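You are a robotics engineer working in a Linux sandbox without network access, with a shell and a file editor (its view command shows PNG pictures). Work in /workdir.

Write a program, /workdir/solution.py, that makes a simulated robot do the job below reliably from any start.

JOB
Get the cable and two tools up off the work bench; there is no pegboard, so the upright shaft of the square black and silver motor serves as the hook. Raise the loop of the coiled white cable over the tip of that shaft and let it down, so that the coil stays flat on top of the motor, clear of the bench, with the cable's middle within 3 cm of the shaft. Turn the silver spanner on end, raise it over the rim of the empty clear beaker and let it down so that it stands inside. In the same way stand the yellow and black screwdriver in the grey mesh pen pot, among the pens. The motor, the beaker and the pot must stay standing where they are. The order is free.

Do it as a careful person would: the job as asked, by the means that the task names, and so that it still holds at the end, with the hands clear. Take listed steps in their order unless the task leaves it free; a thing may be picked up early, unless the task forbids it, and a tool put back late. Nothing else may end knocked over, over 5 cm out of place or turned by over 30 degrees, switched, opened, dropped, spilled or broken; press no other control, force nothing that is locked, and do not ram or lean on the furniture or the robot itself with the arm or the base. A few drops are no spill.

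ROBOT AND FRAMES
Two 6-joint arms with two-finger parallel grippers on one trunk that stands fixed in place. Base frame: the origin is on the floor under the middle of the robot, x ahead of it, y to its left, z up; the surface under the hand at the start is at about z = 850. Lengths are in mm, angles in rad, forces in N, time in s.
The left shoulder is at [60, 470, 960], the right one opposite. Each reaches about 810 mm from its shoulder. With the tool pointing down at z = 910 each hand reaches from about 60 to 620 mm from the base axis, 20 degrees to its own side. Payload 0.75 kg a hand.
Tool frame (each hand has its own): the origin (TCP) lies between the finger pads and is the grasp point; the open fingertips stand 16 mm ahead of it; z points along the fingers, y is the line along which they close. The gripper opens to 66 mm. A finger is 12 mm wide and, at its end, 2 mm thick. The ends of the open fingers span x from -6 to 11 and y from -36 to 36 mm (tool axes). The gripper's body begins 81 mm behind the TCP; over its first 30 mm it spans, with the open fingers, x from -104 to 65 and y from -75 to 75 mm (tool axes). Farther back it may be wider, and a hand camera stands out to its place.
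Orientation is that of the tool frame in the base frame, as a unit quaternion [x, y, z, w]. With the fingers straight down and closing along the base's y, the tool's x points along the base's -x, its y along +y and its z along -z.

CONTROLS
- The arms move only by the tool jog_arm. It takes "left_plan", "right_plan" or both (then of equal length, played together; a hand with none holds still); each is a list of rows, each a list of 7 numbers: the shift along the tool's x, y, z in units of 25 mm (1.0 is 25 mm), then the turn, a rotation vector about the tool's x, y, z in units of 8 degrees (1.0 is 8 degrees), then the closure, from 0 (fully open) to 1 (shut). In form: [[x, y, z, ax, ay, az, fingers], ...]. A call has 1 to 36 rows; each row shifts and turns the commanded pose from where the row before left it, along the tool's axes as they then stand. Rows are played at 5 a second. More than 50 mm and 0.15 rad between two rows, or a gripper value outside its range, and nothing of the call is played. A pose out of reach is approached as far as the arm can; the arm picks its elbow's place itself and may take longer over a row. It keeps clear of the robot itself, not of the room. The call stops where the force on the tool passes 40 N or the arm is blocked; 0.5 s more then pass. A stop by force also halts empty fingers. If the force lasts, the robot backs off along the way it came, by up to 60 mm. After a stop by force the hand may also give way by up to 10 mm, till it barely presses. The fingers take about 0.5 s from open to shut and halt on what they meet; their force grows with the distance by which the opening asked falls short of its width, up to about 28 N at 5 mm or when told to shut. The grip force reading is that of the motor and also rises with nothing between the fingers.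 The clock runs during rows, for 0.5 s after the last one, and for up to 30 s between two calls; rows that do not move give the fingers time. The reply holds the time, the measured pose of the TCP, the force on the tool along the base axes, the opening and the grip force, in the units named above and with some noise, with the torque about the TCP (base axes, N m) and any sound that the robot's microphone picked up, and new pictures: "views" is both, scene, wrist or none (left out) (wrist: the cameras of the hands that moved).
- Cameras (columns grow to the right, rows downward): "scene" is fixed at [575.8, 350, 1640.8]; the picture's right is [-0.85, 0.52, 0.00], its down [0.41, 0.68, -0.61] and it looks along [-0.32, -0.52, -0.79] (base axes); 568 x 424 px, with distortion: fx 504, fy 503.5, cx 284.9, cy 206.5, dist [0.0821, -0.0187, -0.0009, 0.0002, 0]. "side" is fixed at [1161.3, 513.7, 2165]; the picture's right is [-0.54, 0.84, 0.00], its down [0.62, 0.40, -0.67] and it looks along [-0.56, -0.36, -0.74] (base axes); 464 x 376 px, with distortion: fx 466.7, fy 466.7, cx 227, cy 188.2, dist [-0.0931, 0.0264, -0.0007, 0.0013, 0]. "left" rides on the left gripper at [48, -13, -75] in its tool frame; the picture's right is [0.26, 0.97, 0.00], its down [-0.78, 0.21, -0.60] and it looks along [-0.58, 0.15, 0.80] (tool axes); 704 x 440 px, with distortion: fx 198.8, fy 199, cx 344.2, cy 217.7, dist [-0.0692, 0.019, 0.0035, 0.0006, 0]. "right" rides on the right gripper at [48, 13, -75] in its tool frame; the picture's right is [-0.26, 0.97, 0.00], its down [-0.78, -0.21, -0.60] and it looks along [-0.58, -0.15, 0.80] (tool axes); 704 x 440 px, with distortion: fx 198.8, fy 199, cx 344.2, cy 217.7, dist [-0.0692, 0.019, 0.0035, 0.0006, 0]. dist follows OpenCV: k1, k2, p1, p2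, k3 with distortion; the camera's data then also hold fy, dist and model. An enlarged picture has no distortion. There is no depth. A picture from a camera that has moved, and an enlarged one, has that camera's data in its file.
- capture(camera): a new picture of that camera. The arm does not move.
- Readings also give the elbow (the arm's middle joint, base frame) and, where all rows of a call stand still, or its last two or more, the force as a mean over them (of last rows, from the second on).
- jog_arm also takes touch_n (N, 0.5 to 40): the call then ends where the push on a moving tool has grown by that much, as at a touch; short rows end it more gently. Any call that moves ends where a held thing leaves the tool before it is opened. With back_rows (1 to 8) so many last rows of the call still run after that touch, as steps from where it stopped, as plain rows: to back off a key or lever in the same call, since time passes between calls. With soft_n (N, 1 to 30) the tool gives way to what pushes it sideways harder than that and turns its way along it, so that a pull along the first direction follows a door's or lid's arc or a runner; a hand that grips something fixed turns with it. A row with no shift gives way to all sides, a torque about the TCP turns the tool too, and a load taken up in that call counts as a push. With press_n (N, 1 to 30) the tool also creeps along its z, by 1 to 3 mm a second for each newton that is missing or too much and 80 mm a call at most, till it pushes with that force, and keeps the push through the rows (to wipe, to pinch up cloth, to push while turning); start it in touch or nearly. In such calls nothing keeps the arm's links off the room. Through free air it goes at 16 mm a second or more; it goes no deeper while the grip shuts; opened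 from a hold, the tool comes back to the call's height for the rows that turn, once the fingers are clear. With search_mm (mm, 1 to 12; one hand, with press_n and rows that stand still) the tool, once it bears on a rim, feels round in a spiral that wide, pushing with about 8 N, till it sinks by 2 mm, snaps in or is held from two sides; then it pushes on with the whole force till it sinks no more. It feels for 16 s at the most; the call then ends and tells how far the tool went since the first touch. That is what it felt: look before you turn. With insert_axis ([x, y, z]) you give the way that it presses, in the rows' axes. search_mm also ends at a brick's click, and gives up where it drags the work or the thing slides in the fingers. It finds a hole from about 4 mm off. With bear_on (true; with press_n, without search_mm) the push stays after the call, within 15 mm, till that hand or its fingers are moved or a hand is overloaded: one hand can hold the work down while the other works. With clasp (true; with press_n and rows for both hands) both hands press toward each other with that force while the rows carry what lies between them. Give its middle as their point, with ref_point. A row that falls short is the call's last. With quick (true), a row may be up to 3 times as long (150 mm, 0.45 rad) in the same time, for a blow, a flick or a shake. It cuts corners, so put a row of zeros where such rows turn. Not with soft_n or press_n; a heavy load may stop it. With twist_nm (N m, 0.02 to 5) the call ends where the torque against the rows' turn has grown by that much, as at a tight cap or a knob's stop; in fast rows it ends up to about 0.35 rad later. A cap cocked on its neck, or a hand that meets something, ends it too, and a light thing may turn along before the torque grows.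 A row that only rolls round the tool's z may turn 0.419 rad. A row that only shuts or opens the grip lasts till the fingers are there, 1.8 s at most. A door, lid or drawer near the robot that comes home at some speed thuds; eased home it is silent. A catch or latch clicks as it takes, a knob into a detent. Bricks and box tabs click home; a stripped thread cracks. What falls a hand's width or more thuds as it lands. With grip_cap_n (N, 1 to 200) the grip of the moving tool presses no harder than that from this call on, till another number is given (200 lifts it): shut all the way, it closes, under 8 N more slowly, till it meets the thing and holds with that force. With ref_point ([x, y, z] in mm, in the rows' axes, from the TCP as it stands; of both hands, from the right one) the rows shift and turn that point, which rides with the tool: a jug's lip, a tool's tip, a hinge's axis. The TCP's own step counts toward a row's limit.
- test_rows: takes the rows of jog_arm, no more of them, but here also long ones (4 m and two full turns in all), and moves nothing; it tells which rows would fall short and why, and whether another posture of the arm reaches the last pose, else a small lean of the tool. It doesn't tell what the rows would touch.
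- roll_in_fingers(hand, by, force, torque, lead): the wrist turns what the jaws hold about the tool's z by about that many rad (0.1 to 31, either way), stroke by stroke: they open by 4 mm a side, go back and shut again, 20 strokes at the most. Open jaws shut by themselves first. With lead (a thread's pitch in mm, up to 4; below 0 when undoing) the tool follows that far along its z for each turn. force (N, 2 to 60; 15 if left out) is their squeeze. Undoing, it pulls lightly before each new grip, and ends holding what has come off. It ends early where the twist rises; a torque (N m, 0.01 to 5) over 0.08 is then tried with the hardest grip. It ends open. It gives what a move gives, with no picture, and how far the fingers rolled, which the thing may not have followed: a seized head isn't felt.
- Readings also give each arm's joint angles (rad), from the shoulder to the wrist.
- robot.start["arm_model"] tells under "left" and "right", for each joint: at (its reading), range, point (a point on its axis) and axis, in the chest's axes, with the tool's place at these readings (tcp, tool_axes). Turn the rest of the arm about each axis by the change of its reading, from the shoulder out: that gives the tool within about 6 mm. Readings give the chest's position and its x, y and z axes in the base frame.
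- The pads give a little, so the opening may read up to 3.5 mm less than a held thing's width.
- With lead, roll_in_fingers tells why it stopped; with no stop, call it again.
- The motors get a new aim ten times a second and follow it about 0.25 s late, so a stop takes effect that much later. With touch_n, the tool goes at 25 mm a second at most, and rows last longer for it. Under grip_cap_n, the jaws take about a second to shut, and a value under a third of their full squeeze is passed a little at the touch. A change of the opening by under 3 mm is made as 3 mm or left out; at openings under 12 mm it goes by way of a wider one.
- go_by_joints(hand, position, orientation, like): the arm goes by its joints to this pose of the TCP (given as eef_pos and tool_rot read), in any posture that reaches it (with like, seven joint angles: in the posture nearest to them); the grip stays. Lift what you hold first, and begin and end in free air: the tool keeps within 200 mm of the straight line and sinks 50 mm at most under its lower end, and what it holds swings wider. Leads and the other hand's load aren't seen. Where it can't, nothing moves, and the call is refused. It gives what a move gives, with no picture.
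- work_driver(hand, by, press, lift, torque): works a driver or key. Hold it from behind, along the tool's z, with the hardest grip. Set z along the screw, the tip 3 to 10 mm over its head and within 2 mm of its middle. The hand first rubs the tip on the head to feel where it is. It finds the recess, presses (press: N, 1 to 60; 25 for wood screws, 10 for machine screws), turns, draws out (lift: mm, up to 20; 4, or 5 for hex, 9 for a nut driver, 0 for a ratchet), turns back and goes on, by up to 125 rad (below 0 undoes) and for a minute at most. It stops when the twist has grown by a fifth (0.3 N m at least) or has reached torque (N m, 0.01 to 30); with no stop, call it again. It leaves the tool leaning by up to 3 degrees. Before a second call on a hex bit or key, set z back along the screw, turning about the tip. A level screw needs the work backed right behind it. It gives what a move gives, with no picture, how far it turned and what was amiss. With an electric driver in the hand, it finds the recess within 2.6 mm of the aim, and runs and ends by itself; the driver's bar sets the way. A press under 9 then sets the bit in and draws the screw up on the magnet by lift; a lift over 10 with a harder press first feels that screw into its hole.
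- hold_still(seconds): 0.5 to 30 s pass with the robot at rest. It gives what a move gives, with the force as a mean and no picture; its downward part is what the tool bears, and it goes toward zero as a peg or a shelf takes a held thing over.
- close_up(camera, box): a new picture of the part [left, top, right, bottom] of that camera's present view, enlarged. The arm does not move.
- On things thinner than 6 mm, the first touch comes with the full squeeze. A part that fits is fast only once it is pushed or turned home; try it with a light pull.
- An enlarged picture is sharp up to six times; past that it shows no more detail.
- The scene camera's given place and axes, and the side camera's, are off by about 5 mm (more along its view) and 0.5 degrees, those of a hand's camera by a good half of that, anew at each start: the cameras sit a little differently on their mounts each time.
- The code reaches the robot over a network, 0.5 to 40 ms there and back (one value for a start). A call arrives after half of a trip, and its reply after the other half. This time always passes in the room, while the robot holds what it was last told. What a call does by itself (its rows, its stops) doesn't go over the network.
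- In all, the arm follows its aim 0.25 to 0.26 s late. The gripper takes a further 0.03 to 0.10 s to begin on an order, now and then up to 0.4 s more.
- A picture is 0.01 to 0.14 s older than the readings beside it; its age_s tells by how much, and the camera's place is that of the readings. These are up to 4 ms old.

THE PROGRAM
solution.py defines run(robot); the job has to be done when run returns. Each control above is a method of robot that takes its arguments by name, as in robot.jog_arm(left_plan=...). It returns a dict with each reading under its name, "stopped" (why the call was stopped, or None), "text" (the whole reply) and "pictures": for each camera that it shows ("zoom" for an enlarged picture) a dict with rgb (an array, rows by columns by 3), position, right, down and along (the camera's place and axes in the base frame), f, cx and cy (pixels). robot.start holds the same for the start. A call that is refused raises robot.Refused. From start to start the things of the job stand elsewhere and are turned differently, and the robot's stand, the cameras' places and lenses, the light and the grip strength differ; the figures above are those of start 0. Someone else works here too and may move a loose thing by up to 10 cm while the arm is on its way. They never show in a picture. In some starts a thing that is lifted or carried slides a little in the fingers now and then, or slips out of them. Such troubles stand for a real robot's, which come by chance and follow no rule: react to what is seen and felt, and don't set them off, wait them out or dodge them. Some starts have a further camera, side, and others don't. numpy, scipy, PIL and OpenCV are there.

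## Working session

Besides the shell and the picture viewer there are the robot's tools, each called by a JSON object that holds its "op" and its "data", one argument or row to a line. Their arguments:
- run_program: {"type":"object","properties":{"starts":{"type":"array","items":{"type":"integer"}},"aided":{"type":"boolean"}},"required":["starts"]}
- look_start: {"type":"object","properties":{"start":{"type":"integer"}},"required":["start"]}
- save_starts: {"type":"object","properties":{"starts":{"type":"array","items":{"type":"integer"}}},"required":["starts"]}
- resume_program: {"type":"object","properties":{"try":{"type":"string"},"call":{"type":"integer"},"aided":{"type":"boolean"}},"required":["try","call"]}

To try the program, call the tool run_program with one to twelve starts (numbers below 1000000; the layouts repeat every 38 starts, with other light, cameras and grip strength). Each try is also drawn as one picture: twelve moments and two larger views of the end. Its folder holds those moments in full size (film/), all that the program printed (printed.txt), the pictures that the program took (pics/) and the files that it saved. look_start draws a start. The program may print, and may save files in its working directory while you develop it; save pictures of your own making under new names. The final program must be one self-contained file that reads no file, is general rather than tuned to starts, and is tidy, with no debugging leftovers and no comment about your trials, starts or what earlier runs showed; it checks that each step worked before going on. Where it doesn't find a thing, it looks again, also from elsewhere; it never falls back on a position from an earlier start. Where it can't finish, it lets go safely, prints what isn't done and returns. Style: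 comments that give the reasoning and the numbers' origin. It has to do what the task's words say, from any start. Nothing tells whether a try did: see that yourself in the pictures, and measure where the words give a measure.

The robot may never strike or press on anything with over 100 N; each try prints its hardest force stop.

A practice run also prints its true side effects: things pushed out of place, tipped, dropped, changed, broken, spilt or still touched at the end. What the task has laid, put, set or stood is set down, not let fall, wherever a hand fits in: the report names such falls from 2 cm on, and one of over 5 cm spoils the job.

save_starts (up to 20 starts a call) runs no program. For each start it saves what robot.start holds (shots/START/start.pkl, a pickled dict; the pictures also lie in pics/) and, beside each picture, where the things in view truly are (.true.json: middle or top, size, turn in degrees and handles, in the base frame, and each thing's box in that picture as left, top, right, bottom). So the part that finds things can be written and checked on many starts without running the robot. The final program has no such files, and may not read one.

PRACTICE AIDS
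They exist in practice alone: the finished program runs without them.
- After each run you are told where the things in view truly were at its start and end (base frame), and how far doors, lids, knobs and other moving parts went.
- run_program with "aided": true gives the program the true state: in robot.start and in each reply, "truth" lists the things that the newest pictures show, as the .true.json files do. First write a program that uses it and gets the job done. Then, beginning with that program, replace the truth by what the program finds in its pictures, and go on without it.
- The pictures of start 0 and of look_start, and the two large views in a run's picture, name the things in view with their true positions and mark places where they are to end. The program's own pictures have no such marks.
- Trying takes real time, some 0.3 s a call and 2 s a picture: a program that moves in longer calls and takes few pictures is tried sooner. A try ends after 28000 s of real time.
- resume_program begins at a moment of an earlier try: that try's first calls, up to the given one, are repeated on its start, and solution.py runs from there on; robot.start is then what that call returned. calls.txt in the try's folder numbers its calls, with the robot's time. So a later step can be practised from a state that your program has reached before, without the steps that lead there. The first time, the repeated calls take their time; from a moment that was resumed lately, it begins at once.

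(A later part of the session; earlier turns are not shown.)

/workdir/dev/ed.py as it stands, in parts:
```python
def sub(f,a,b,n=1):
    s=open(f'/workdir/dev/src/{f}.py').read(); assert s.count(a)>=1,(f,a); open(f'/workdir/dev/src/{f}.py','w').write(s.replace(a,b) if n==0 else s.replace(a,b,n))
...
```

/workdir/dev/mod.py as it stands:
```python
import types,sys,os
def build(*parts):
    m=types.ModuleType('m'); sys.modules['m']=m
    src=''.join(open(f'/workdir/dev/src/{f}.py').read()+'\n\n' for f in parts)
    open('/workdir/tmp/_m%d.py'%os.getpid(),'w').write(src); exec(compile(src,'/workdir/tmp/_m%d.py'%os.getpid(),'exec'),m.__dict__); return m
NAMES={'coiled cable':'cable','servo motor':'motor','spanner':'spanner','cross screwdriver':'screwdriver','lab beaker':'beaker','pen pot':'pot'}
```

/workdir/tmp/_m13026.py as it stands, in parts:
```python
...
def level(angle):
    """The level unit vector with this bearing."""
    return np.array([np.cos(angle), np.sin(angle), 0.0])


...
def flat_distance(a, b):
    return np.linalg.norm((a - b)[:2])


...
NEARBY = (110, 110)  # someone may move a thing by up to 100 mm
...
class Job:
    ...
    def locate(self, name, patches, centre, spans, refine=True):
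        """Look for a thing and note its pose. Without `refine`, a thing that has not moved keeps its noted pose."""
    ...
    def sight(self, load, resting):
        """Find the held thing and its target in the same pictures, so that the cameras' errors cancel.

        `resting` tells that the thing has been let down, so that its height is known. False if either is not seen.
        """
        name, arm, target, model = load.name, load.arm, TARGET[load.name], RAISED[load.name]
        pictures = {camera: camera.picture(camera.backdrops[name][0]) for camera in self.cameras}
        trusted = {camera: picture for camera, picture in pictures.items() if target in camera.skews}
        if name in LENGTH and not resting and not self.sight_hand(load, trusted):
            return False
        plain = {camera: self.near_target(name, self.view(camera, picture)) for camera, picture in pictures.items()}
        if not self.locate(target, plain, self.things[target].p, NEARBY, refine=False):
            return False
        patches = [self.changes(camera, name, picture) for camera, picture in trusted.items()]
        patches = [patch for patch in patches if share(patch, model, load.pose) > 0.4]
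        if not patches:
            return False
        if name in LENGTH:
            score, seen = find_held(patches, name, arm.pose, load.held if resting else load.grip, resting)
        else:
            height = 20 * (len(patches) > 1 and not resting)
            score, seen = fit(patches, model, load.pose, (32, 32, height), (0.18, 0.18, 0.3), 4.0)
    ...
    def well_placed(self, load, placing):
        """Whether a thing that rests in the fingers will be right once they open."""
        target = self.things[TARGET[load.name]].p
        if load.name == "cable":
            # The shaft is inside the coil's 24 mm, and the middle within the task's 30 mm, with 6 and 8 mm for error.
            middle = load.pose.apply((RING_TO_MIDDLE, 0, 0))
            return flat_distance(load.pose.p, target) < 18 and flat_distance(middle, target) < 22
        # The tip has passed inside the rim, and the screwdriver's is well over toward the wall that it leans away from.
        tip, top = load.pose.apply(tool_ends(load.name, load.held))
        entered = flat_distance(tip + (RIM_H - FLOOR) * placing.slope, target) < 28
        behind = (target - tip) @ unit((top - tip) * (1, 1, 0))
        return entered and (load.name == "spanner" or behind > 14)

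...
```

```bash
cd /workdir/dev; cat src/d_plan.py
```

```text
# ----------------------------------------------------------------------------------------------------------------------
# Planning. Options are ranked by a cost, in which 1 is a slight drawback and 5 a serious one.
# ----------------------------------------------------------------------------------------------------------------------

CLUTTER_TOP = BENCH + 80  # the trays, balls and instruments round the work area are not modelled; they end below this
ABOVE_ALL = BENCH + 160  # clears the pens, which are the tallest things at the start
SAFE_GAP = 8.0  # about the error of a sighted hand: less than this may touch
GOOD_GAP = 30.0  # allows for the hand's body, 100 mm from the fingers, being 6 degrees off as well
WIDE_GAP = 50.0  # allows for an arm on its way, which is not sighted and trails its command
GRIP_OPENING = {"cable": 34.0, "spanner": 42.0, "screwdriver": 62.0}  # the part's width and 12 to 15 mm to each side
LET_GO = {"cable": 20.0, "spanner": 40.0, "screwdriver": 64.0}  # one finger is between the cable and the shaft
# Where along a tool to grip it, with the cost. Far from the end that goes down, the hand stays well above the rim and
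# the pens. But the spanner's shank flares beyond -42 and +48, where the pads meet it in a point and it swivels.
GRIP_SPOTS = {"spanner": {40: 0, -30: 0.7, 30: 0.7, -22: 2, 48: 3}, "screwdriver": {-70: 0, -58: 0.5, -46: 2}}
# How far a thing is let down: from 24 mm above the shaft's tip, 38 mm above the rim, or 18 mm above the pens.
HOVER = {"cable": 48.0, "spanner": 130.0, "screwdriver": 158.0}


class Room:
    """What one arm has to keep clear of: the things (but those named in `without`), the trunk and the other arm."""

    def __init__(self, things, stood, arms, arm, without=()):
        self.arm, self.things = arm, things
        self.rods = [rod for name, pose in things.items() if name not in without for rod in rods(name, pose)]
        self.rods += [rod for name in stood for rod in rods("stood tool", things[name])]
        self.rods.append((np.zeros(3), 2000 * UP, 40))
        for other in arms:
            self.rods.append((other.shoulder - 130 * UP, other.shoulder + 40 * UP, 85))
            if other is not arm:
                tool = other.pose
                wrist = tool.apply((0, 0, -HAND))
                elbow = forward(other.shoulder, other.joints(tool))[1]
                self.rods += [(tool.apply((0, 0, 16)), tool.apply((0, 0, -81)), 70),
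                              (tool.apply((-15, 0, -75)), tool.apply((-15, 0, -135)), 110),
                              (tool.p, wrist, 50), (wrist, elbow, 50), (elbow, other.shoulder, 50)]
        self.bounds = [(np.minimum(a, b) - r, np.maximum(a, b) + r) for a, b, r in self.rods]
        # The work area: the bench between the robot and the things of the job.
        corners = [pose.p[:2] for pose in things.values()] + [other.shoulder[:2] for other in arms]
        self.sides = ConvexHull(corners + [(-100, 0)]).equations

    def over_clutter(self, points):
        """Gap to whatever may stand outside the work area, which takes in 45 mm round the middles of the things.

        It is only a guess that something is there, so this never falls below SAFE_GAP and forbids nothing.
        """
        inside = 45 - (points[:, :2] @ self.sides[:, :2].T + self.sides[:, 2]).max(1)
        return np.maximum(np.maximum(inside, points[:, 2] - CLUTTER_TOP), SAFE_GAP).min()

    def limbs(self, tool, opening):
        """Points in the fingers, in the hand's body and along the forearm, with the hand at `tool`."""
        fingers, body = (tool.apply(points) for points in self.arm.shape(opening))
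        elbow = forward(self.arm.shoulder, self.arm.joints(tool))[1]
        return fingers, body, np.linspace(tool.apply((0, 0, -HAND)), elbow, 8)

    def ball_gap(self, points, radii):
        """The least gap, up to WIDE_GAP, of balls with radii up to 35 mm."""
        low, high = points.min(0) - 35 - WIDE_GAP, points.max(0) + 35 + WIDE_GAP
        near = [rod for rod, (a, b) in zip(self.rods, self.bounds) if (a < high).all() and (b > low).all()]
        return min([WIDE_GAP] + [(rod_distance(points, rod) - radii).min() for rod in near])

    def gaps(self, tool, opening, load=None):
        """The gap of arm and load to the known things, and that of the hand's body to the bench and its clutter."""
        fingers, body, forearm = self.limbs(tool, opening)
        to_things = min(self.ball_gap(np.concatenate([fingers, body]), 0), self.ball_gap(forearm, 35))
        if load is not None:
            to_things = min(to_things, self.ball_gap(tool.apply(load[:, :3]), load[:, 3]))
        return np.array([to_things, min(body[:, 2].min() - BENCH, self.over_clutter(body))])

    def way(self, goal, opening, load=None, swayed=None):
        """A free path to `goal`. `load` is what is carried, `swayed` all that it would cover if it pivoted.

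        A straight line in joint angles never leaves the joints' ranges. It is arched upward at the shoulder by various
        amounts, with the wrist turning early or late. The path wins that is shortest, with each stretch weighted by
        how near it comes to things and how low it hangs.
        """
        arm = self.arm
        swayed = np.array([(0.0, 0, 16, 0)]) if swayed is None else swayed  # of an empty hand, the fingertips
        # A path that begins or ends in a tight place must not get tighter on the way.
        least = min(SAFE_GAP, min(self.gaps(pose, opening, load).min() for pose in (arm.pose, goal)) - 3)
        q0, q1 = arm.joints(arm.pose), arm.joints(goal)
        t = np.linspace(0, 1, int(np.abs(q1 - q0).max() / 0.07) + 8)[1:-1]  # 0.07 rad move the hand some 30 mm
        best, limit = None, np.inf
        for arch, wrist_lead in itertools.product((0, 0.1, 0.2, 0.35, 0.5, 0.7), (0, 0.9, -0.9)):
            path = q0 + np.outer(t, q1 - q0)
            path[:, 1] -= arch * np.sin(np.pi * t) ** 0.6
            path[:, 3:] += np.outer(wrist_lead * t * (1 - t), (q1 - q0)[3:])
            poses = [forward(arm.shoulder, q)[0] for q in path] + [goal]
            cost = 0
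            for before, pose in zip([arm.pose] + poses, poses):
                gap, balls = self.gaps(pose, opening, load).min(), pose.apply(swayed[:, :3])
                risk = (2 * ((WIDE_GAP - min(gap, self.ball_gap(balls, swayed[:, 3]) + 10)) / 20) ** 3
                        + (max(ABOVE_ALL - balls[:, 2].min(), 0) / 40) ** 2)
                cost += np.inf if gap < least else (0.5 + risk) * stride(before, pose)
                if cost >= limit:
                    break
            else:
                best, limit = poses, cost
        if best is None:
            raise Setback("there is no free way for the arm")
        return best

    def clear_share(self, tool, camera, points):
        """The share of the points that a camera at this place sees past the arm, with the hand at `tool`."""
        fingers, body, forearm = self.limbs(tool, 20)
        solid = np.concatenate([fingers, body, forearm]) - camera
        radii = np.repeat([5, 12, 40], [len(fingers), len(body), len(forearm)])[:, None]
        along = solid @ unit(points - camera).T
        aside = (solid ** 2).sum(1)[:, None] - along ** 2
        hidden = ((aside < radii ** 2) & (along < np.linalg.norm(points - camera, axis=1))).any(0)
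        return 1 - hidden.mean()


LEAST_SLACK = 0.06  # what each joint must have left at a waypoint, since the command lies beyond the sagging arm


def raised(arm, pose, most):
    """`pose`, lifted by `most` or as far as the arm reaches."""
    for lift in np.arange(most, 0, -10.0):
        if arm.slack(pose.shifted(lift * UP)) > LEAST_SLACK:
            return pose.shifted(lift * UP)
    return pose


def lookout(arm, R, spot):
    """A pose with orientation R, above the other things if it can be, whose fingers point at `spot`."""
    for height, inward in itertools.product((ABOVE_ALL, ABOVE_ALL - 30, ABOVE_ALL - 60), range(0, 81, 20)):
        back = (height - spot[2]) / -R[2, 2] + 16
        pose = Pose(spot - back * R[:, 2] + inward * unit((arm.shoulder - spot) * (1, 1, 0)), R)
        if arm.slack(pose) > LEAST_SLACK:
            return pose
    raise Setback("the hand cannot get a view of it")


def shortfall(*gaps):
    """Cost of the tightest of these pairs of gaps: nothing from GOOD_GAP on, 5 at SAFE_GAP, forbidden at a touch."""
    least = np.min(gaps, 0)
    if least.min() < 0:
        return np.inf
    return ((np.maximum(GOOD_GAP - least, 0) / 10) ** 2 + np.maximum(SAFE_GAP - least, 0)).sum()


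def strain(arm, poses):
    """Cost of working near the end of a joint's range, where too little is left for corrections."""
    slack = min(arm.slack(pose) for pose in poses)
    return np.inf if slack < 0.02 else 30 * max(0.4 - slack, 0) ** 2 + 100 * max(0.16 - slack, 0)


def grasps(name):
    """The (cost, pose) of the ways to grip a thing, in its own frame, each with the lower fingertip on the bench.

    Upright fingers grip best. Leaning them extends the reach, and rolling them moves the hand away from a neighbour.
    """
    half = GRIP_OPENING[name] / 2 + 2
    tips = np.array([(x, y, 16) for x in (-5, 7) for y in (-half, half)])

    def grasp(spot, heading, lean, flipped, roll=0.0):
        R = turn(roll * level(heading)) @ pointing(heading, lean, flipped)
        depth = (REST[name] + (tips @ R[2]).min() - R[2, 0]) / R[2, 2]
        return Pose(spot - R @ (1, 0, depth), R)  # the middle of the pads is 1 mm along the tool's x

    if name == "cable":
        # The coil is pinched by its wall, so that it stays round and open. Best is 0.9 rad to either side of the point
        # opposite the plugs: nearer to the weight than there, yet clear of the plugs.
        angles, leans = np.radians(np.arange(60, 301, 20)), np.radians([0, 12, 24, 32, 38])
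        for angle, side, lean in itertools.product(angles, (1, -1), leans):
            cost = 2 * lean + 0.8 * (abs(angle - np.pi) - 0.9) ** 2
            yield cost, grasp(RING_R * level(angle), angle + side * np.pi / 2, lean, False)
        return
    # Rolled fingers meet the handle's edges instead of its flats and hold less firmly, so they are a last resort.
    # A flipped hand has its camera toward the long end of the tool, and so sees most of it.
    rolls = np.radians([0, 10, -10, 18, -18] if name == "screwdriver" else [0])
    leans = np.radians([-20, -10, 0, 10, 20, 30])
    for (spot, cost), roll, lean, flipped in itertools.product(GRIP_SPOTS[name].items(), rolls, leans, (True, False)):
        cost += 4 * abs(lean) + 3 * bool(roll) + 4 * abs(roll) + 0.7 * (not flipped)
        yield cost, grasp(np.array([spot, 0, 0]), np.pi * (spot > 0), lean, flipped, roll)


def in_hand(name, grip):
    """The thing's pose in the hand's frame. The screwdriver lies nose down, between its thick handle and its tip."""
    return grip.inverse() @ Pose(-3.5 * UP, rot_y(0.08)) if name == "screwdriver" else grip.inverse()


def load_balls(name, held):
    balls = carried_balls(name)
    return np.column_stack([held.apply(balls[:, :3]), balls[:, 3]])


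@dataclass
class Placing:
    """The hand's poses for putting a thing in its place: above it, down, eased off once open, and away."""
    cost: float
    above: Pose
    down: Pose
    eased: Pose
    away: Pose

    @property
    def slope(self):
        """The way up from `down`, scaled to a rise of 1."""
        step = self.above.p - self.down.p
        return step / step[2]


def stances(name, heading, target):
    """How a tool may be stood by a hand that points along `heading`: (cost, bearing of its lean, lean, tip, way up).

    It is stood already leaning, so that once let go it only tips the last bit onto the rim, in a known direction.
    """
    if name == "spanner":
        # It leans away from the hand, so that it falls out of the open fingers.
        for cost, lean in ((0, 12), (0.5, 18)):
            yield cost, heading, np.radians(lean), -3 * level(heading), UP
        return
    # The screwdriver is top heavy: with its tip in the middle it would lean so far as to topple out. So the tip goes to
    # the far wall, beside the foot of one pen, and the handle leans into the gap next to another. It enters aslant, to
    # pass inside the rim, and preferably leans against a finger, which then eases it onto the rim.
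    for pen, side in itertools.product((0, 120, 240), (1, -1)):
        toward = bearing(target.R[:, 0]) + np.radians(pen + 35 * side)
        foot = -25 * level(toward) + 12 * side * level(toward + np.pi / 2)
        yield 6 * np.cos(toward - heading) ** 2, toward, np.radians(20), foot, UP + 0.2 * level(toward)


def placings(name, held, target):
    """The ways of putting a thing that sits at `held` in the hand onto or into `target`."""
    headings = np.radians(np.arange(0, 360, 15))
    if name == "cable":
        for yaw in headings:
            flat = rot_z(yaw) @ (np.eye(3) if held.R[2, 2] < 0 else np.diag([1.0, -1, -1]))
            to_coil = unit((flat @ held.R.T @ held.p) * (1, 1, 0))
            # The shaft goes 8 mm off the coil's middle toward the plugs, which brings the cable's middle to 14 mm from
            # it and the weight over the motor, and 2 mm away from the finger that is inside the coil.
            coil = Pose(target.p + (MOTOR_H + REST[name]) * UP - 8 * level(yaw) - 2 * to_coil, flat)
            down = coil @ held.inverse()
            yield Placing(0, down.shifted(HOVER[name] * UP), down, down, down.shifted(40 * UP))
        return
    tip, top = pivoted(name, held, 0.04).apply(tool_ends(name, held))  # the pads give a little under the tool's weight
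    along = unit(tip - top)
    across = unit(np.cross((0, 0, 1), along))
    frame = np.stack([along, across, np.cross(along, across)])
    for heading in headings:
        for cost, toward, lean, foot, slope in stances(name, heading, target):
            way = -np.cos(lean) * UP - np.sin(lean) * level(toward)
            side = unit(np.cross(level(heading), way))
            R = np.stack([way, side, np.cross(way, side)], 1) @ frame
            down = Pose(target.p + FLOOR * UP + foot - R @ tip, R)
            # The open fingers follow the screwdriver as it tips by some 10 degrees more, then draw straight back.
            eased = down.shifted(22 * (name == "screwdriver") * level(toward))
            away = eased.shifted(-40 * R[:, 2] + 10 * UP)
            yield Placing(cost, down.shifted(HOVER[name] * slope), down, eased, away)


def best_placing(room, eyes, name, held, target, start, habit=0.15, limit=np.inf, shun=()):
    """The cheapest placing that costs less than `limit`, or None.

    `eyes` are the places of the fixed cameras. Turning the wrist away from `start` costs `habit` for each radian, and
    orientations near those in `shun` are avoided. The quickly reckoned costs come first, to rule out most options.
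    """
    arm, options = room.arm, []
    q0 = arm.joints(start)
    for placing in placings(name, held, target):
        q = arm.joints(placing.above)
        if joint_room(q) > 0.02:
            placing.cost += strain(arm, [placing.above, placing.down, placing.away]) + habit * np.abs(q - q0)[3:].sum()
            placing.cost += 20 * sum(np.linalg.norm(turn_between(R, placing.above.R)) < 0.45 for R in shun)
            options.append(placing)
    load = load_balls(name, held)
    mouth = target.apply([(*32 * level(a)[:2], 85) for a in np.arange(8) * np.pi / 4])
    best = None
    for placing in sorted(options, key=lambda option: option.cost):
        if placing.cost >= limit:
            break
        if name == "cable":
            # The plugs overhang the motor. They must not hang over a thing that the hand has yet to get at.
            plugs = placing.down.apply(load[-4:, :3])
            under = plugs * (1, 1, 0) + (BENCH + 10) * UP
            others = [rod for other, pose in room.things.items() if other not in ("cable", "motor")
                      for rod in rods(other, pose)]
            crowding = min([np.inf] + [rod_distance(under, rod).min() for rod in others])
            placing.cost += (max(80 - crowding, 0) / 30) ** 2
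            # The fingers are meant to come near the motor, so their gap is taken from above it.
            placing.cost += shortfall(room.gaps(placing.above, LET_GO[name]) + 12,
                                      (crowding, room.over_clutter(plugs) + SAFE_GAP))
        else:
            # By the time it draws back the hand's place is well known, so less room will do for that.
            retreat = [room.gaps(pose, LET_GO[name]) + 10 for pose in (placing.eased, placing.away)]
            placing.cost += shortfall(room.gaps(placing.down, LET_GO[name]), *retreat)
        if placing.cost >= limit:
            continue
        # One camera at least has to see both the thing and its target past the arm, and a tool's droop from the side.
        wanted = placing.above.apply(load[:, :3]), mouth
        shares = [min(room.clear_share(placing.above, eye, points) for points in wanted) for eye in eyes]
        placing.cost += 8 * (1 - max(shares)) ** 2 + 2 * (1 - min(shares)) ** 2
        if name in LENGTH:
            sideways = np.abs(unit(np.array(eyes) - placing.above.p) @ placing.above.R[:, 1])
            placing.cost += 10 * max(0.3 - (shares * sideways).max(), 0)
        if placing.cost < limit:
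            best, limit = placing, placing.cost
    return best


def best_grasp(rooms, eyes, name, thing, target, tried, habit=0.0):
    """The arm and grip for which picking and placing together cost least, so that no regrip is needed.

    A grip costs more each time that it was `tried`, and `habit` for each radian that the hand has to turn for it.
    """
    options = []
    for room in rooms:
        for cost, grip in grasps(name):
            tool = thing @ grip
            cost += strain(room.arm, [tool, tool.shifted(60 * UP)])
            cost += sum(side == room.arm.side and np.allclose(grip.R, old.R) for side, old in tried)
            options.append((cost + habit * np.linalg.norm(turn_between(room.arm.pose.R, tool.R)), room, grip))
    best, limit = None, np.inf
    for cost, room, grip in sorted(options, key=lambda option: option[0]):
        if cost >= limit:
            break
        tool = thing @ grip
        cost += shortfall(*(room.gaps(tool.shifted(lift * UP), GRIP_OPENING[name]) for lift in (0, 35, 70, 105)))
        if cost >= limit:
            continue
        placing = best_placing(room, eyes, name, in_hand(name, grip), target, tool, limit=limit - cost)
        if placing:
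            best, limit = (room.arm, grip), cost + placing.cost
    if best is None:
        raise Setback("no hand can take it from where it lies")
    return best
```

```bash
cd /workdir/dev; cat src/c_arm.py; cat ed.py; cat mk.sh; cat cb.py; cat fin.py
```

```text
# ----------------------------------------------------------------------------------------------------------------------
# Moving an arm
# ----------------------------------------------------------------------------------------------------------------------

class Setback(Exception):
    """A step did not work out."""


OPEN = 66.0  # the gripper's full opening
OVERSHOOT = 28.0  # sinking this far past the aim is more than sag and sighting explain: nothing is underneath
# Speeds, in mm to a row; rows are played at 5 a second.
FREE_SPEED, CARRY_SPEED, NEAR_SPEED, EASE_SPEED = 35.0, 22.0, 18.0, 6.0


class Arm:
    """One arm, moved by poses in the base frame.

    `pose` is the reading plus `offset`, the correction that the latest sight or touch gave for this posture.
    `aim` is the commanded pose, from which the next rows count.
    """

    def __init__(self, robot, side):
        self.robot, self.side = robot, side
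        sign = 1 if side == "left" else -1
        start = robot.start
        self.shoulder = np.array(start["chest position"]) + start["arm_model"][side]["point"][1]
        # Parked, the hand is drawn in beside the trunk, high above the things and out of the cameras' way.
        self.parked = Pose(np.array([190.0, 300 * sign, BENCH + 280]), pointing(-0.9 * sign))
        self.offset = np.zeros(3)
        self.closure = 0.0
        self.shapes = {}
        self.read(start)
        self.aim = self.pose

    def read(self, reply):
        self.pose = Pose(reply[self.side + "_eef_pos"] + self.offset,
                         Rotation.from_quat(reply[self.side + "_tool_rot"]).as_matrix())
        self.opening = reply[self.side + "_gripper_width"]

    def correct(self, by):
        """Note that the hand is `by` away from where it was thought to be. Over 60 mm in all is not believed."""
        by = np.clip(self.offset + by, -60, 60) - self.offset
        self.offset, self.shoulder = self.offset + by, self.shoulder + by
        self.pose, self.aim = self.pose.shifted(by), self.aim.shifted(by)

    def joints(self, pose):
        return inverse(self.shoulder, pose)

    def slack(self, pose):
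        return joint_room(self.joints(pose))

    def shape(self, opening):
        """Points that fill the fingers, and points that fill the rest of the hand, in the tool frame."""
        key = round(opening / 4)
        if key not in self.shapes:
            blocks = [fill(block) for block in hand_blocks(self.side, 4 * key)]
            self.shapes[key] = np.concatenate(blocks[:4]), np.concatenate(blocks[4:])
        return self.shapes[key]

    def solids(self):
        """The hand's blocks and the arm's two links (70 mm thick), where they are now."""
        elbow = forward(self.shoulder, self.joints(self.pose))[1]
        wrist = self.pose.apply((0, 0, -HAND))
        cube = 35 * np.array(list(itertools.product((-1, 1), repeat=3)))
        links = [np.concatenate([elbow + cube, end + cube]) for end in (self.shoulder, wrist)]
        return [self.pose.apply(fill(block)) for block in hand_blocks(self.side, self.opening)] + links

    def holds(self):
        return self.closure == 1 and self.opening > 1

    def play(self, poses, closures=None, **options):
        """Go through these poses, one to a row. Any stop, such as by force or for a lost load, is a setback."""
        rows, last = [], self.aim
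        for pose, closure in zip(poses, closures or [self.closure] * len(poses)):
            step = last.inverse() @ pose
            twist = np.degrees(turn_between(np.eye(3), step.R))
            rows.append([*(step.p / 25).tolist(), *(twist / 8).tolist(), closure])  # jog_arm's units
            last = pose
        self.closure = rows[-1][6]
        for first in range(0, len(rows), 36):
            reply = self.robot.jog_arm(**{self.side + "_plan": rows[first:first + 36]}, views="none", **options)
            self.read(reply)
            if reply["stopped"]:
                self.aim = self.pose
                raise Setback(f"the {self.side} arm was {reply['stopped']}")
        # The place counts on from the reading, so that each move makes up for the sag that the one before has left.
        self.aim = Pose(self.pose.p, last.R)

    def glide(self, poses, speed):
        """Follow a path, easing in and out so that a held thing is not shaken loose. `speed` is the top speed."""
        sag = self.aim.R @ self.pose.R.T
        poses = [self.aim] + [Pose(pose.p, sag @ pose.R) for pose in poses]
        lengths = np.cumsum([0] + [stride(a, b) for a, b in zip(poses, poses[1:])])
        count = int(1.5 * lengths[-1] / speed) + 1  # the cubic below peaks at 1.5 times its mean speed
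        t = np.arange(1, count + 1) / count
        places = np.interp((3 * t ** 2 - 2 * t ** 3) * lengths[-1], lengths, np.arange(len(poses)))
        first = np.minimum(places.astype(int), len(poses) - 2)
        self.play([poses[i].toward(poses[i + 1], s - i) for i, s in zip(first, places)])

    def settle(self, pose):
        """The soft joints stop short, so ask again until the hand is there. Heights are left to touch."""
        for _ in range(3):
            if flat_distance(pose.p, self.pose.p) < 2.5 and abs(pose.p[2] - self.pose.p[2]) < 8:
                break
            self.glide([pose], NEAR_SPEED)

    def move(self, pose):
        self.glide([pose], NEAR_SPEED)
        self.settle(pose)

    def release(self, opening):
        """Open the fingers. The rise takes off the push of the set-down, or the hand would drop as it lets go."""
        self.play([self.aim.shifted(lift * UP) for lift in (5, 10, 15)], [1 - opening / OPEN] * 3)

    def press(self, rows, closure, slope=UP):
        """Creep down against `slope`. With friction on top, 3 N is still too little to tip or harm anything."""
        self.play([self.aim] * rows, [closure] * rows, press_n=3, insert_axis=(-unit(slope) @ self.aim.R).tolist())

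    def shut(self):
        """Close the fingers with their tips kept on the bench. A stop by force halts them, so then ask once more."""
        try:
            self.press(6, 1.0)
        except Setback:
            self.play([self.aim] * 5, [1.0] * 5)

    def lower(self, pose, slope=UP, overshoot=OVERSHOOT):
        """Creep down toward `pose` until something bears the hand, and return how far above `pose` that was.

        Friction hides a light touch in the force reading, so resting is told by the hand's not sinking any more.
        Through free air it makes 1.5 mm a row or more, and under 0.2 mm it is at rest. Between the strokes it is
        brought back onto its line while there is still room for that.
        """
        for stroke in range(12):
            height = self.pose.p[2]
            rows = int(np.clip((height - pose.p[2]) / 1.5 + 4, 6, 16))
            self.press(rows, self.closure, slope)
            short = self.pose.p[2] - pose.p[2]
            if (stroke and height - self.pose.p[2] < 0.2 * rows) or short < -overshoot:
                break
            on_line = pose.shifted(short * slope)
            if short > 20 and flat_distance(self.pose.p, on_line.p) > 4:
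                self.glide([on_line], NEAR_SPEED)
        return short
def sub(f,a,b,n=1):
    s=open(f'/workdir/dev/src/{f}.py').read(); assert s.count(a)>=1,(f,a); open(f'/workdir/dev/src/{f}.py','w').write(s.replace(a,b) if n==0 else s.replace(a,b,n))
def between(f,a,b,new):
    s=open(f'/workdir/dev/src/{f}.py').read(); i=s.index(a); j=s.index(b,i) if b else len(s); open(f'/workdir/dev/src/{f}.py','w').write(s[:i]+new+s[j:])
#!/bin/bash
# usage: mk.sh [log|scene|final]
cd /workdir/dev
python - "$1" <<'PY'
import sys,re
s='\n\n'.join(open(f'src/{f}.py').read() for f in 'a_geom b_see c_arm d_plan e_job'.split())
if sys.argv[1]=='final': s=re.sub(r'^ *(def )?note\(.*\n','',s,flags=re.M)
else:
    s=s.replace('print(f"Setback: {trouble}.")','print(f"Setback: {trouble}." if isinstance(trouble,Setback) else _tb.format_exc())')
    s+=open('logger.py').read()
    if sys.argv[1]=='scene': s=s.replace('\n_SCENE_ONLY=False','\n_SCENE_ONLY=True')
open('../solution.py','w').write(s)
PY
python -m py_compile ../solution.py && wc -l ../solution.py
from cases import *
np.set_printoptions(precision=0,suppress=True)
for run in runs(sys.argv[1]):
    notes(run,'x'); N=pickle.load(open(f'/workdir/tmp/notes_{run}.pkl','rb'))
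    N=[c for c in N if c['w'][0] in('sight','lowered','in place') and c['w'][1]=='cable']
    k=[i for i,c in enumerate(N) if c['w'][0]=='in place']
    if not k: continue
    end=N[k[0]]; S=N[:k[0]]; low=[c for c in S if c['w'][0]=='lowered']; last=S[-1]; hov=[c for c in S if c['w'][0]=='sight' and not c['w'][9]][-1]
    def rel(c):
        t=c['T']['cable']; R=rot_z(np.radians(t['yaw'])); return (R.T@(np.array(t['centre'])-c['T']['motor']['centre']))[:2]
    s=''
    if last['w'][0]=='sight':
        w=last['w']; seen=P_(w[6]); s='seen %s (%d cam, %.2f/%.2f)'%((seen.R.T@(seen.apply((21.5,0,0))-w[7]['p'])*1)[:2] if 0 else (rot_z(bearing(seen.R[:,0])).T@(seen.apply((21.5,0,0))-w[7]['p']))[:2],w[4],w[2],w[3])
    print(run,'lowerings',[round(c['w'][2]) for c in low],'hover cams',hov['w'][4],'true down',rel(low[-1]),'end',rel(end),s)
from lg import *
import glob
for f in sorted(glob.glob(f'/workdir/runs/{sys.argv[1]}*/log.pkl')):
    L=[e for e in pickle.load(open(f,'rb')) if 'R' in e]; T={};T0={}
    for e in L:
        for t in e['R'].get('truth',[]):
            if t['name'] in NAMES and 'centre' in t: T[NAMES[t['name']]]=t; T0.setdefault(NAMES[t['name']],t)
    d=lambda a,b: np.array(T[a]['centre'])-T[b]['centre']
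    m=lambda a: np.linalg.norm(np.array(T[a]['centre'])-T0[a]['centre'])
    a=T['screwdriver']; x=np.array(a['handles'][0])-a['centre']
    print('%-14s'%f.split('/')[-2],'calls %3d t%4d'%(len(L),max(e['R'].get('time',0) for e in L)),' '.join('%s r%2.0f z%3.0f t%3d |'%(a[:2],np.hypot(*d(a,b)[:2]),T[a]['centre'][2]-850,T[a]['tilt']) for a,b in(('cable','motor'),('spanner','beaker'),('screwdriver','pot'))),'lean %2.0f'%np.degrees(np.arctan2(np.hypot(*x[:2]),x[2])),'foot',a['foot_top_z'][0]-850,'moved %.0f %.0f %.0f'%(m('motor'),m('beaker'),m('pot')))
```

```bash
cd /workdir/dev; cp -r src src_v30; python cb.py 030; grep -n "RING_TO_MIDDLE\b" src/*.py | head -3; grep -n "RING_R\b" src/a_geom.py src/b_see.py | head
```

```text
030_start138 lowerings [-4] hover cams 1 true down [22. -0.] end [21. -0.] 
030_start200 lowerings [1] hover cams 2 true down [10. -4.] end [10. -4.] seen [14. -2.] (2 cam, 1.18/1.67)
030_start218 lowerings [0] hover cams 2 true down [11. -5.] end [11. -5.] 
030_start225 lowerings [3] hover cams 1 true down [11. -3.] end [11. -4.] seen [12. -1.] (1 cam, 0.76/0.94)
030_start228 lowerings [3] hover cams 2 true down [12. -6.] end [12. -6.] seen [13. -5.] (2 cam, 1.42/1.67)
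030_start243 lowerings [1] hover cams 1 true down [9. 2.] end [9. 2.] seen [15.  0.] (1 cam, 0.78/0.83)
030_start251 lowerings [1] hover cams 2 true down [10. -3.] end [10. -2.] seen [13.  1.] (2 cam, 1.19/1.89)
030_start260 lowerings [7] hover cams 1 true down [ 9. -1.] end [10. -1.] seen [16. -2.] (1 cam, 0.69/0.72)
030_start271 lowerings [12] hover cams 1 true down [23. -4.] end [25. -4.] seen [18. -0.] (2 cam, 0.65/1.00)
030_start272 lowerings [7] hover cams 2 true down [11. -5.] end [11. -4.] seen [11. -5.] (2 cam, 1.03/1.50)
src/a_geom.py:31:RING_TO_MIDDLE = 21.5  # the plugs stick out on one side, which puts the cable's middle this far from the coil's
src/e_job.py:387:            middle = load.pose.apply((RING_TO_MIDDLE, 0, 0))
src/e_job.py:476:        if found and flat_distance(found[0][1].apply((RING_TO_MIDDLE, 0, 0)), foot) < 30:  # the task's 3 cm
src/a_geom.py:30:RING_R, RING_TUBE = 30.0, 5.5  # radius of the coil, and half the thickness of its windings
src/a_geom.py:161:        ring = [(*RING_R * level(a), RING_TUBE) for a in np.arange(12) * np.pi / 6]
src/b_see.py:234:        (circle((0, 0, 0), RING_R, 14, (-70, 250)), (EDGE, RING_TUBE, 3), (LIGHT, 0, 4), (LIGHT, 10, -4)),
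```

```bash
cd /workdir/dev; python - <<'E'
from ed import *
sub('e_job','''        if not self.locate(target, plain, self.things[target].p, NEARBY, refine=False):
            return False
''','''        if not self.locate(target, plain, self.things[target].p, NEARBY, refine=False) and not resting:
            return False
''')
sub('e_job','''        `resting` tells that the thing has been let down, so that its height is known. False if either is not seen.
''','''        False if either is not seen. `resting` tells that the thing has been let down, so that its height is known; its
        target may then be too much covered to be found, and is taken to be where it was seen from above.
''')
sub('d_plan','''# The shaft goes 8 mm off the coil's middle toward the plugs, which brings the cable's middle to 14 mm from''','''# The shaft goes 10 mm off the coil's middle toward the plugs, which brings the cable's middle to 12 mm from''')
sub('d_plan','''UP - 8 * level(yaw) - 2 * to_coil''','''UP - 10 * level(yaw) - 2 * to_coil''')
sub('e_job','''# The shaft is inside the coil's 24 mm, and the middle within the task's 30 mm, with 6 and 8 mm for error.''','''# The shaft is inside the coil's 24 mm, and the middle within the task's 30 mm, with 6 and 11 mm for error.''')
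sub('e_job','''flat_distance(middle, target) < 22''','''flat_distance(middle, target) < 19''')
E
./mk.sh log; awk 'length>120' src/*.py | grep -v "note(" ; cat lg.py | head -50; python lg.py 030_start138 0 2000 q 2>/dev/null | grep -n -i "setback\|cannot" | head
```

```text
1720 ../solution.py
import pickle, numpy as np, cv2, sys
from util import *
from mod import NAMES
np.set_printoptions(suppress=True,precision=1,linewidth=220)
def loadlog(run):
    L=pickle.load(open(f'/workdir/runs/{run}/log.pkl','rb'))
    for e in L:
        if 'R' not in e: continue
        for c,p in e['R']['pictures'].items():
            p['rgb']=cv2.imdecode(p['rgb'],cv2.IMREAD_COLOR)
            for k in('position','right','down','along'): p[k]=np.array(p[k],float)
    return L
def fm(w):
    if isinstance(w,dict) and 'view' in w: return 'P'
    if isinstance(w,dict):
        R=w['R']; x=R[:,0]
        return '<%s az%d el%d>'%(' '.join('%.0f'%v for v in w['p']),np.degrees(np.arctan2(x[1],x[0])),np.degrees(np.arcsin(np.clip(x[2],-1,1))))
    if isinstance(w,list): return '['+' '.join(fm(x) for x in w)+']'
    if isinstance(w,(float,np.floating)): return '%.2f'%w
    return str(w)
def dump(run,a=0,b=10**6,locate=False,calls=True):
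    n=0; T={}
    for e in loadlog(run):
        n=e.get('n',n)
        if 'R' in e:
            for t in e['R'].get('truth',[]):
                if t['name'] in NAMES and 'centre' in t: T[NAMES[t['name']]]=t
        if not a<=n<=b: continue
        if e['name']=='note':
            w=e['words']
            if w[0]=='locate' and not locate: continue
            t=T.get(w[1]) if isinstance(w[1],str) else None
            print('     #',' '.join(fm(x) for x in w),'' if t is None else ' TRUE %s %d'%(np.array(t['centre']).round().astype(int),t['yaw']))
        elif not calls: continue
        elif e['name']=='jog_arm':
            s='left' if 'left_plan' in e['kw'] else 'right'; P=np.array(e['kw'][s+'_plan']); R=e['R']
            print(n,'t%.0f'%R['time'],s[0],len(P),'P' if 'press_n' in e['kw'] else '','d%.0f'%np.linalg.norm(P[:,:3].sum(0)*25),'c%.2f'%P[-1,6],np.array(R[s+'_eef_pos']),'w',R[s+'_gripper_width'],'F',np.array(R[s+'_contact_force']),(R['stopped'] or '')[:70])
        else: print(n,e['name'],*e['kw'].values())
if __name__=='__main__':
    a=sys.argv[2:]; dump(sys.argv[1],*map(int,a[:2]),locate='l' in a,calls='q' not in a)
17:     # print Setback: the hand cannot bring the spanner to its place as it holds it. 
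26:     # print Setback: the hand cannot bring the spanner to its place as it holds it. 
35:     # print Setback: the hand cannot bring the spanner to its place as it holds it. 
56:     # print Setback: the spanner is not between the fingers. 
```

```bash
cd /workdir; cat runs/030_start138/printed.txt | head -40; cat dev/trace.py; cat dev/logger.py
```

```text
Setback: the hand cannot bring the spanner to its place as it holds it.
Setback: the hand cannot bring the spanner to its place as it holds it.
Setback: the hand cannot bring the spanner to its place as it holds it.
Setback: the spanner is not between the fingers.
The cable is in its place at the motor.
The spanner is in its place at the beaker.
The screwdriver is in its place at the pot.
from lg import *
run,names=sys.argv[1],sys.argv[2].split(','); a,b=map(int,sys.argv[3:5]) if len(sys.argv)>3 else (0,999)
last=None
for e in pickle.load(open(f'/workdir/runs/{run}/log.pkl','rb')):
    if 'R' not in e or not a<=e['n']<=b: continue
    s=sorted('%s %s t%d y%d'%(t['name'][-6:],np.array(t['centre']).round().astype(int),t['tilt'],t['yaw']) for t in e['R'].get('truth',[]) if any(n in t['name'] for n in names) and 'centre' in t)
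    key=[x.split(' y')[0] for x in s]
    if s and key!=last: print(e['n'],e['name'],' | '.join(s)); last=key


import pickle as _pickle, time as _time, traceback as _tb
_SCENE_ONLY=False
_LOG=[]
_Patch=Patch
class Patch(_Patch):
    def __init__(s,view,centre,radius,earlier=None):
        _Patch.__init__(s,view,centre,radius,earlier); s.src=(view,centre.copy(),radius,earlier)
def _view(v):
    if v is None: return None
    if not hasattr(v,'packed'): v.packed=dict(vars(v),rgb=cv2.imencode('.png',v.rgb)[1],clear=cv2.imencode('.png',v.clear)[1])
    return v.packed
def _plain(w):
    if isinstance(w,Patch): return dict(view=_view(w.src[0]),centre=w.src[1],radius=w.src[2],earlier=_view(w.src[3]),place=w.place.copy())
    if isinstance(w,Pose): return dict(p=w.p.copy(),R=w.R.copy())
    if isinstance(w,(list,tuple)): return [_plain(x) for x in w]
    return w
def note(*words): _LOG.append(dict(name='note',words=_plain(words)))
class _Logged:
    def __init__(s,robot):
        s.r=robot; s.n=0; s.start=dict(robot.start); s.Refused=robot.Refused
        s.keep('start',{},robot.start)
        if _SCENE_ONLY: s.start['pictures']={k:v for k,v in s.start['pictures'].items() if k!='side'}
        s.start.pop('truth',None)
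    def keep(s,name,kw,R):
        d={k:v for k,v in R.items() if k not in('pictures',)}
        d['pictures']={c:{k:(v if k!='rgb' else cv2.imencode('.png',v)[1]) for k,v in p.items()} for c,p in R['pictures'].items()}
        _LOG.append(dict(n=s.n,name=name,kw=kw,R=d,wall=_time.time()))
    def __getattr__(s,name):
        def f(**kw):
            R=getattr(s.r,name)(**kw); s.n+=1; s.keep(name,kw,R); return R
        return f
_print=print
def print(*a): note('print',*a); _print(*a)
def run(robot):
    try: Job(_Logged(robot)).do()
    except Exception: print(_tb.format_exc())
    finally: _pickle.dump(_LOG,open('log.pkl','wb'))
```

```bash
cd /workdir/dev; python lg.py 030_start138 0 2000 q 2>/dev/null | sed -n 8,70p | cut -c1-230
```

```text
     # lowered cable -3.99 <303 -126 941 az-58 el-7> <305 -124 938 az-58 el-7>  TRUE [ 360 -103  928] 1
     # in place cable 0.78  TRUE [ 359 -103  927] 1
     # lookout spanner True <302 -264 854 az-87 el0> [[0.69 <316 -294 854 az-88 el0>] [0.55 <316 -287 854 az92 el0>] [0.53 <317 -299 854 az90 el0>]] P <300 -232 1028 az92 el-9>  TRUE [ 306 -260  854] 94
     # hover spanner 0.73 1.00 <302 -264 854 az-88 el0> <297 -251 854 az-87 el0> P <302 -233 925 az90 el-9> 0.72  TRUE [ 306 -260  854] 94
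     # down spanner 1.33 <301 -233 867 az92 el-9> <301 -232 868 az91 el-9>  TRUE [ 306 -260  854] 94
     # hover spanner 0.64 1.00 <302 -264 854 az-87 el0> <301 -265 854 az-89 el0> P <301 -232 867 az91 el-9> 0.64  TRUE [ 306 -260  854] 94
     # shut spanner 13.30 <302 -232 867 az91 el-9>  TRUE [ 304 -260  854] 93
     # hand spanner 0.64 [ -6  -8 -16] 2 [P P] False <415 -290 1102 az-29 el65>  TRUE [ 414 -300 1068] -22
     # sight spanner 1.24 1.54 2 <413 -300 1052 az150 el-75> <413 -296 1070 az157 el-67> <407 -287 850 az0 el0> [P P] False <409 -298 1086 az-29 el65>  TRUE [ 414 -300 1068] -22
     # print Setback: the hand cannot bring the spanner to its place as it holds it. 
     # in place cable 0.78  TRUE [ 359 -103  927] 1
     # lookout spanner True <301 -266 854 az-87 el0> [[0.69 <316 -294 854 az-90 el0>] [0.56 <316 -288 854 az91 el0>] [0.53 <316 -299 854 az90 el0>]] P <299 -236 1025 az92 el-10>  TRUE [ 305 -260  854] 93
     # hover spanner 0.75 1.00 <301 -266 854 az-90 el0> <294 -253 854 az-89 el0> P <303 -235 920 az90 el-9> 0.75  TRUE [ 305 -260  854] 93
     # down spanner 1.53 <301 -235 867 az90 el-9> <301 -234 868 az90 el-9>  TRUE [ 305 -260  854] 93
     # hover spanner 0.64 1.00 <301 -266 854 az-89 el0> <301 -265 854 az-90 el0> P <301 -234 867 az90 el-9> 0.64  TRUE [ 305 -260  854] 93
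     # shut spanner 13.10 <301 -235 866 az90 el-9>  TRUE [ 302 -260  854] 92
     # hand spanner 0.65 [ -6  -8 -16] 2 [P P] False <415 -291 1098 az-28 el65>  TRUE [ 415 -301 1066] -20
     # sight spanner 1.24 1.63 2 <413 -302 1049 az153 el-75> <412 -300 1067 az146 el-66> <407 -287 850 az0 el0> [P P] False <409 -299 1082 az-28 el65>  TRUE [ 415 -301 1066] -20
     # print Setback: the hand cannot bring the spanner to its place as it holds it. 
     # in place cable 0.78  TRUE [ 359 -103  927] 1
     # lookout spanner True <300 -265 854 az-89 el0> [[0.68 <314 -294 854 az-91 el0>] [0.53 <314 -299 854 az88 el0>] [0.47 <313 -281 854 az-89 el0>]] P <299 -235 1024 az90 el-10>  TRUE [ 303 -260  854] 92
     # hover spanner 0.76 1.00 <300 -265 854 az-91 el0> <294 -253 854 az-90 el0> P <301 -234 923 az89 el-9> 0.76  TRUE [ 303 -260  854] 92
     # down spanner 1.53 <300 -234 867 az89 el-9> <301 -234 868 az89 el-9>  TRUE [ 303 -260  854] 92
     # hover spanner 0.64 1.00 <300 -265 854 az-90 el0> <299 -263 854 az-90 el0> P <301 -234 867 az89 el-9> 0.64  TRUE [ 303 -260  854] 92
     # shut spanner 13.30 <302 -236 867 az89 el-9>  TRUE [ 301 -260  854] 91
     # hand spanner 0.65 [ -6  -8 -16] 2 [P P] False <416 -291 1102 az-30 el65>  TRUE [ 416 -301 1071] -22
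     # sight spanner 1.20 1.54 2 <414 -301 1053 az149 el-75> <413 -301 1073 az154 el-66> <407 -287 850 az0 el0> [P P] False <410 -299 1086 az-30 el65>  TRUE [ 416 -301 1071] -22
     # print Setback: the hand cannot bring the spanner to its place as it holds it. 
     # in place cable 0.78  TRUE [ 359 -103  927] 1
     # lookout screwdriver True <411 199 865 az-89 el0> [[0.98 <409 192 865 az-92 el0>] [0.83 <409 190 865 az-92 el0>] [0.55 <417 207 865 az77 el0>]] P <412 196 1026 az-89 el0>  TRUE [412 196 865] -91
     # hover screwdriver 0.57 0.41 <411 199 865 az-92 el0> <408 207 865 az-96 el0> P <413 271 915 az-92 el0> 0.57  TRUE [412 196 865] -91
     # down screwdriver 0.40 <419 270 866 az-96 el0> <419 270 866 az-96 el0>  TRUE [412 196 865] -91
     # hover screwdriver 0.42 0.27 <411 199 865 az-96 el0> <411 199 865 az-97 el0> P <419 270 866 az-96 el0> 0.42  TRUE [412 196 865] -91
     # shut screwdriver 30.20 <417 270 866 az-96 el0>  TRUE [412 196 866] -91
     # hand screwdriver 0.58 [0 0 0] 2 [P P] False <372 -36 1180 az102 el-70>  TRUE [ 367  -19 1107] 107
     # sight screwdriver 1.45 1.88 2 <371 -13 1113 az88 el-70> <369 -19 1108 az98 el-74> <365 31 850 az109 el0> [P P] False <372 -36 1180 az102 el-70>  TRUE [ 367  -19 1107] 107
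     # lowered screwdriver 1.20 <373 -3 1020 az95 el-65> <373 -4 1021 az93 el-65>  TRUE [372  21 950] 94
     # sight screwdriver 0.74 1.88 2 <374 21 950 az88 el-69> <373 14 958 az98 el-78> <365 31 850 az109 el0> [P P] True <373 -4 1020 az93 el-65>  TRUE [372  21 950] 94
     # in place cable 0.77  TRUE [ 359 -103  927] 1
     # in place screwdriver 0.95  TRUE [370  14 943] 91
     # lookout spanner True <300 -266 854 az-87 el0> [[0.65 <313 -294 854 az-92 el0>] [0.60 <312 -289 854 az-91 el0>] [0.48 <313 -300 854 az86 el0>]] P <299 -235 1024 az92 el-10>  TRUE [ 302 -260  854] 90
     # hover spanner 0.58 1.00 <300 -266 854 az-92 el0> <275 -250 854 az-88 el0> P <298 -315 919 az88 el30> 0.64  TRUE [ 302 -260  854] 90
     # down spanner -4.86 <302 -314 866 az91 el29> <303 -314 862 az91 el30>  TRUE [ 302 -260  854] 90
     # hover spanner 0.55 0.68 <300 -266 854 az-88 el0> <299 -244 854 az-87 el0> P <303 -314 866 az91 el30> 0.55  TRUE [ 302 -260  854] 90
     # down spanner 0.50 <302 -314 866 az92 el29> <308 -311 867 az93 el30>  TRUE [ 302 -260  854] 90
     # hover spanner 0.51 0.84 <300 -266 854 az-87 el0> <304 -273 854 az-87 el0> P <308 -311 866 az93 el30> 0.51  TRUE [ 302 -260  854] 90
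     # down spanner 0.10 <303 -314 866 az92 el29> <308 -312 866 az93 el30>  TRUE [ 302 -260  854] 90
     # hover spanner 0.55 0.81 <300 -266 854 az-87 el0> <299 -262 854 az-89 el0> P <308 -312 866 az93 el30> 0.54  TRUE [ 302 -260  854] 90
     # print Setback: the spanner is not between the fingers. 
     # in place cable 0.77  TRUE [ 359 -103  927] 1
     # in place screwdriver 0.95  TRUE [370  14 943] 91
     # lookout spanner True <300 -266 854 az-87 el0> [[0.65 <314 -294 854 az-92 el0>] [0.55 <313 -288 854 az89 el0>] [0.50 <312 -299 854 az87 el0>]] P <299 -235 1023 az93 el-10>  TRUE [ 302 -260  854] 90
     # hover spanner 0.59 1.00 <300 -266 854 az-92 el0> <275 -251 854 az-87 el0> P <300 -316 924 az88 el30> 0.65  TRUE [ 302 -260  854] 90
     # down spanner -4.46 <302 -314 866 az92 el29> <302 -313 862 az91 el30>  TRUE [ 302 -260  854] 90
     # hover spanner 0.55 0.71 <300 -266 854 az-87 el0> <299 -247 854 az-87 el0> P <302 -313 866 az91 el30> 0.56  TRUE [ 302 -260  854] 90
     # down spanner 0.10 <303 -314 866 az92 el29> <308 -312 866 az93 el30>  TRUE [ 302 -260  854] 90
     # hover spanner 0.55 0.81 <300 -266 854 az-87 el0> <302 -267 854 az-87 el0> P <308 -312 866 az93 el30> 0.54  TRUE [ 302 -260  854] 90
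     # shut spanner 12.00 <307 -311 866 az93 el30>  TRUE [ 303 -260  854] 90
     # hand spanner 0.47 [ 2  0 -4] 2 [P P] False <414 -275 1124 az-119 el-45>  TRUE [ 420 -273 1085] -109
     # sight spanner 1.00 1.37 2 <416 -275 1070 az61 el75> <416 -270 1079 az84 el79> <407 -287 850 az0 el0> [P P] False <416 -275 1120 az-119 el-45>  TRUE [ 420 -273 1085] -109
     # lowered spanner -1.67 <418 -280 979 az-126 el-41> <422 -278 977 az-126 el-42>  TRUE [ 426 -282  939] -134
     # sight spanner 1.03 1.25 2 <419 -273 938 az61 el76> <421 -278 933 az63 el75> <407 -287 850 az0 el0> [P P] True <422 -278 979 az-126 el-42>  TRUE [ 426 -282  939] -134
     # in place cable 0.77  TRUE [ 359 -103  927] 1
```

```bash
cd /workdir/dev; ./mk.sh scene
```

```text
1720 ../solution.py
```

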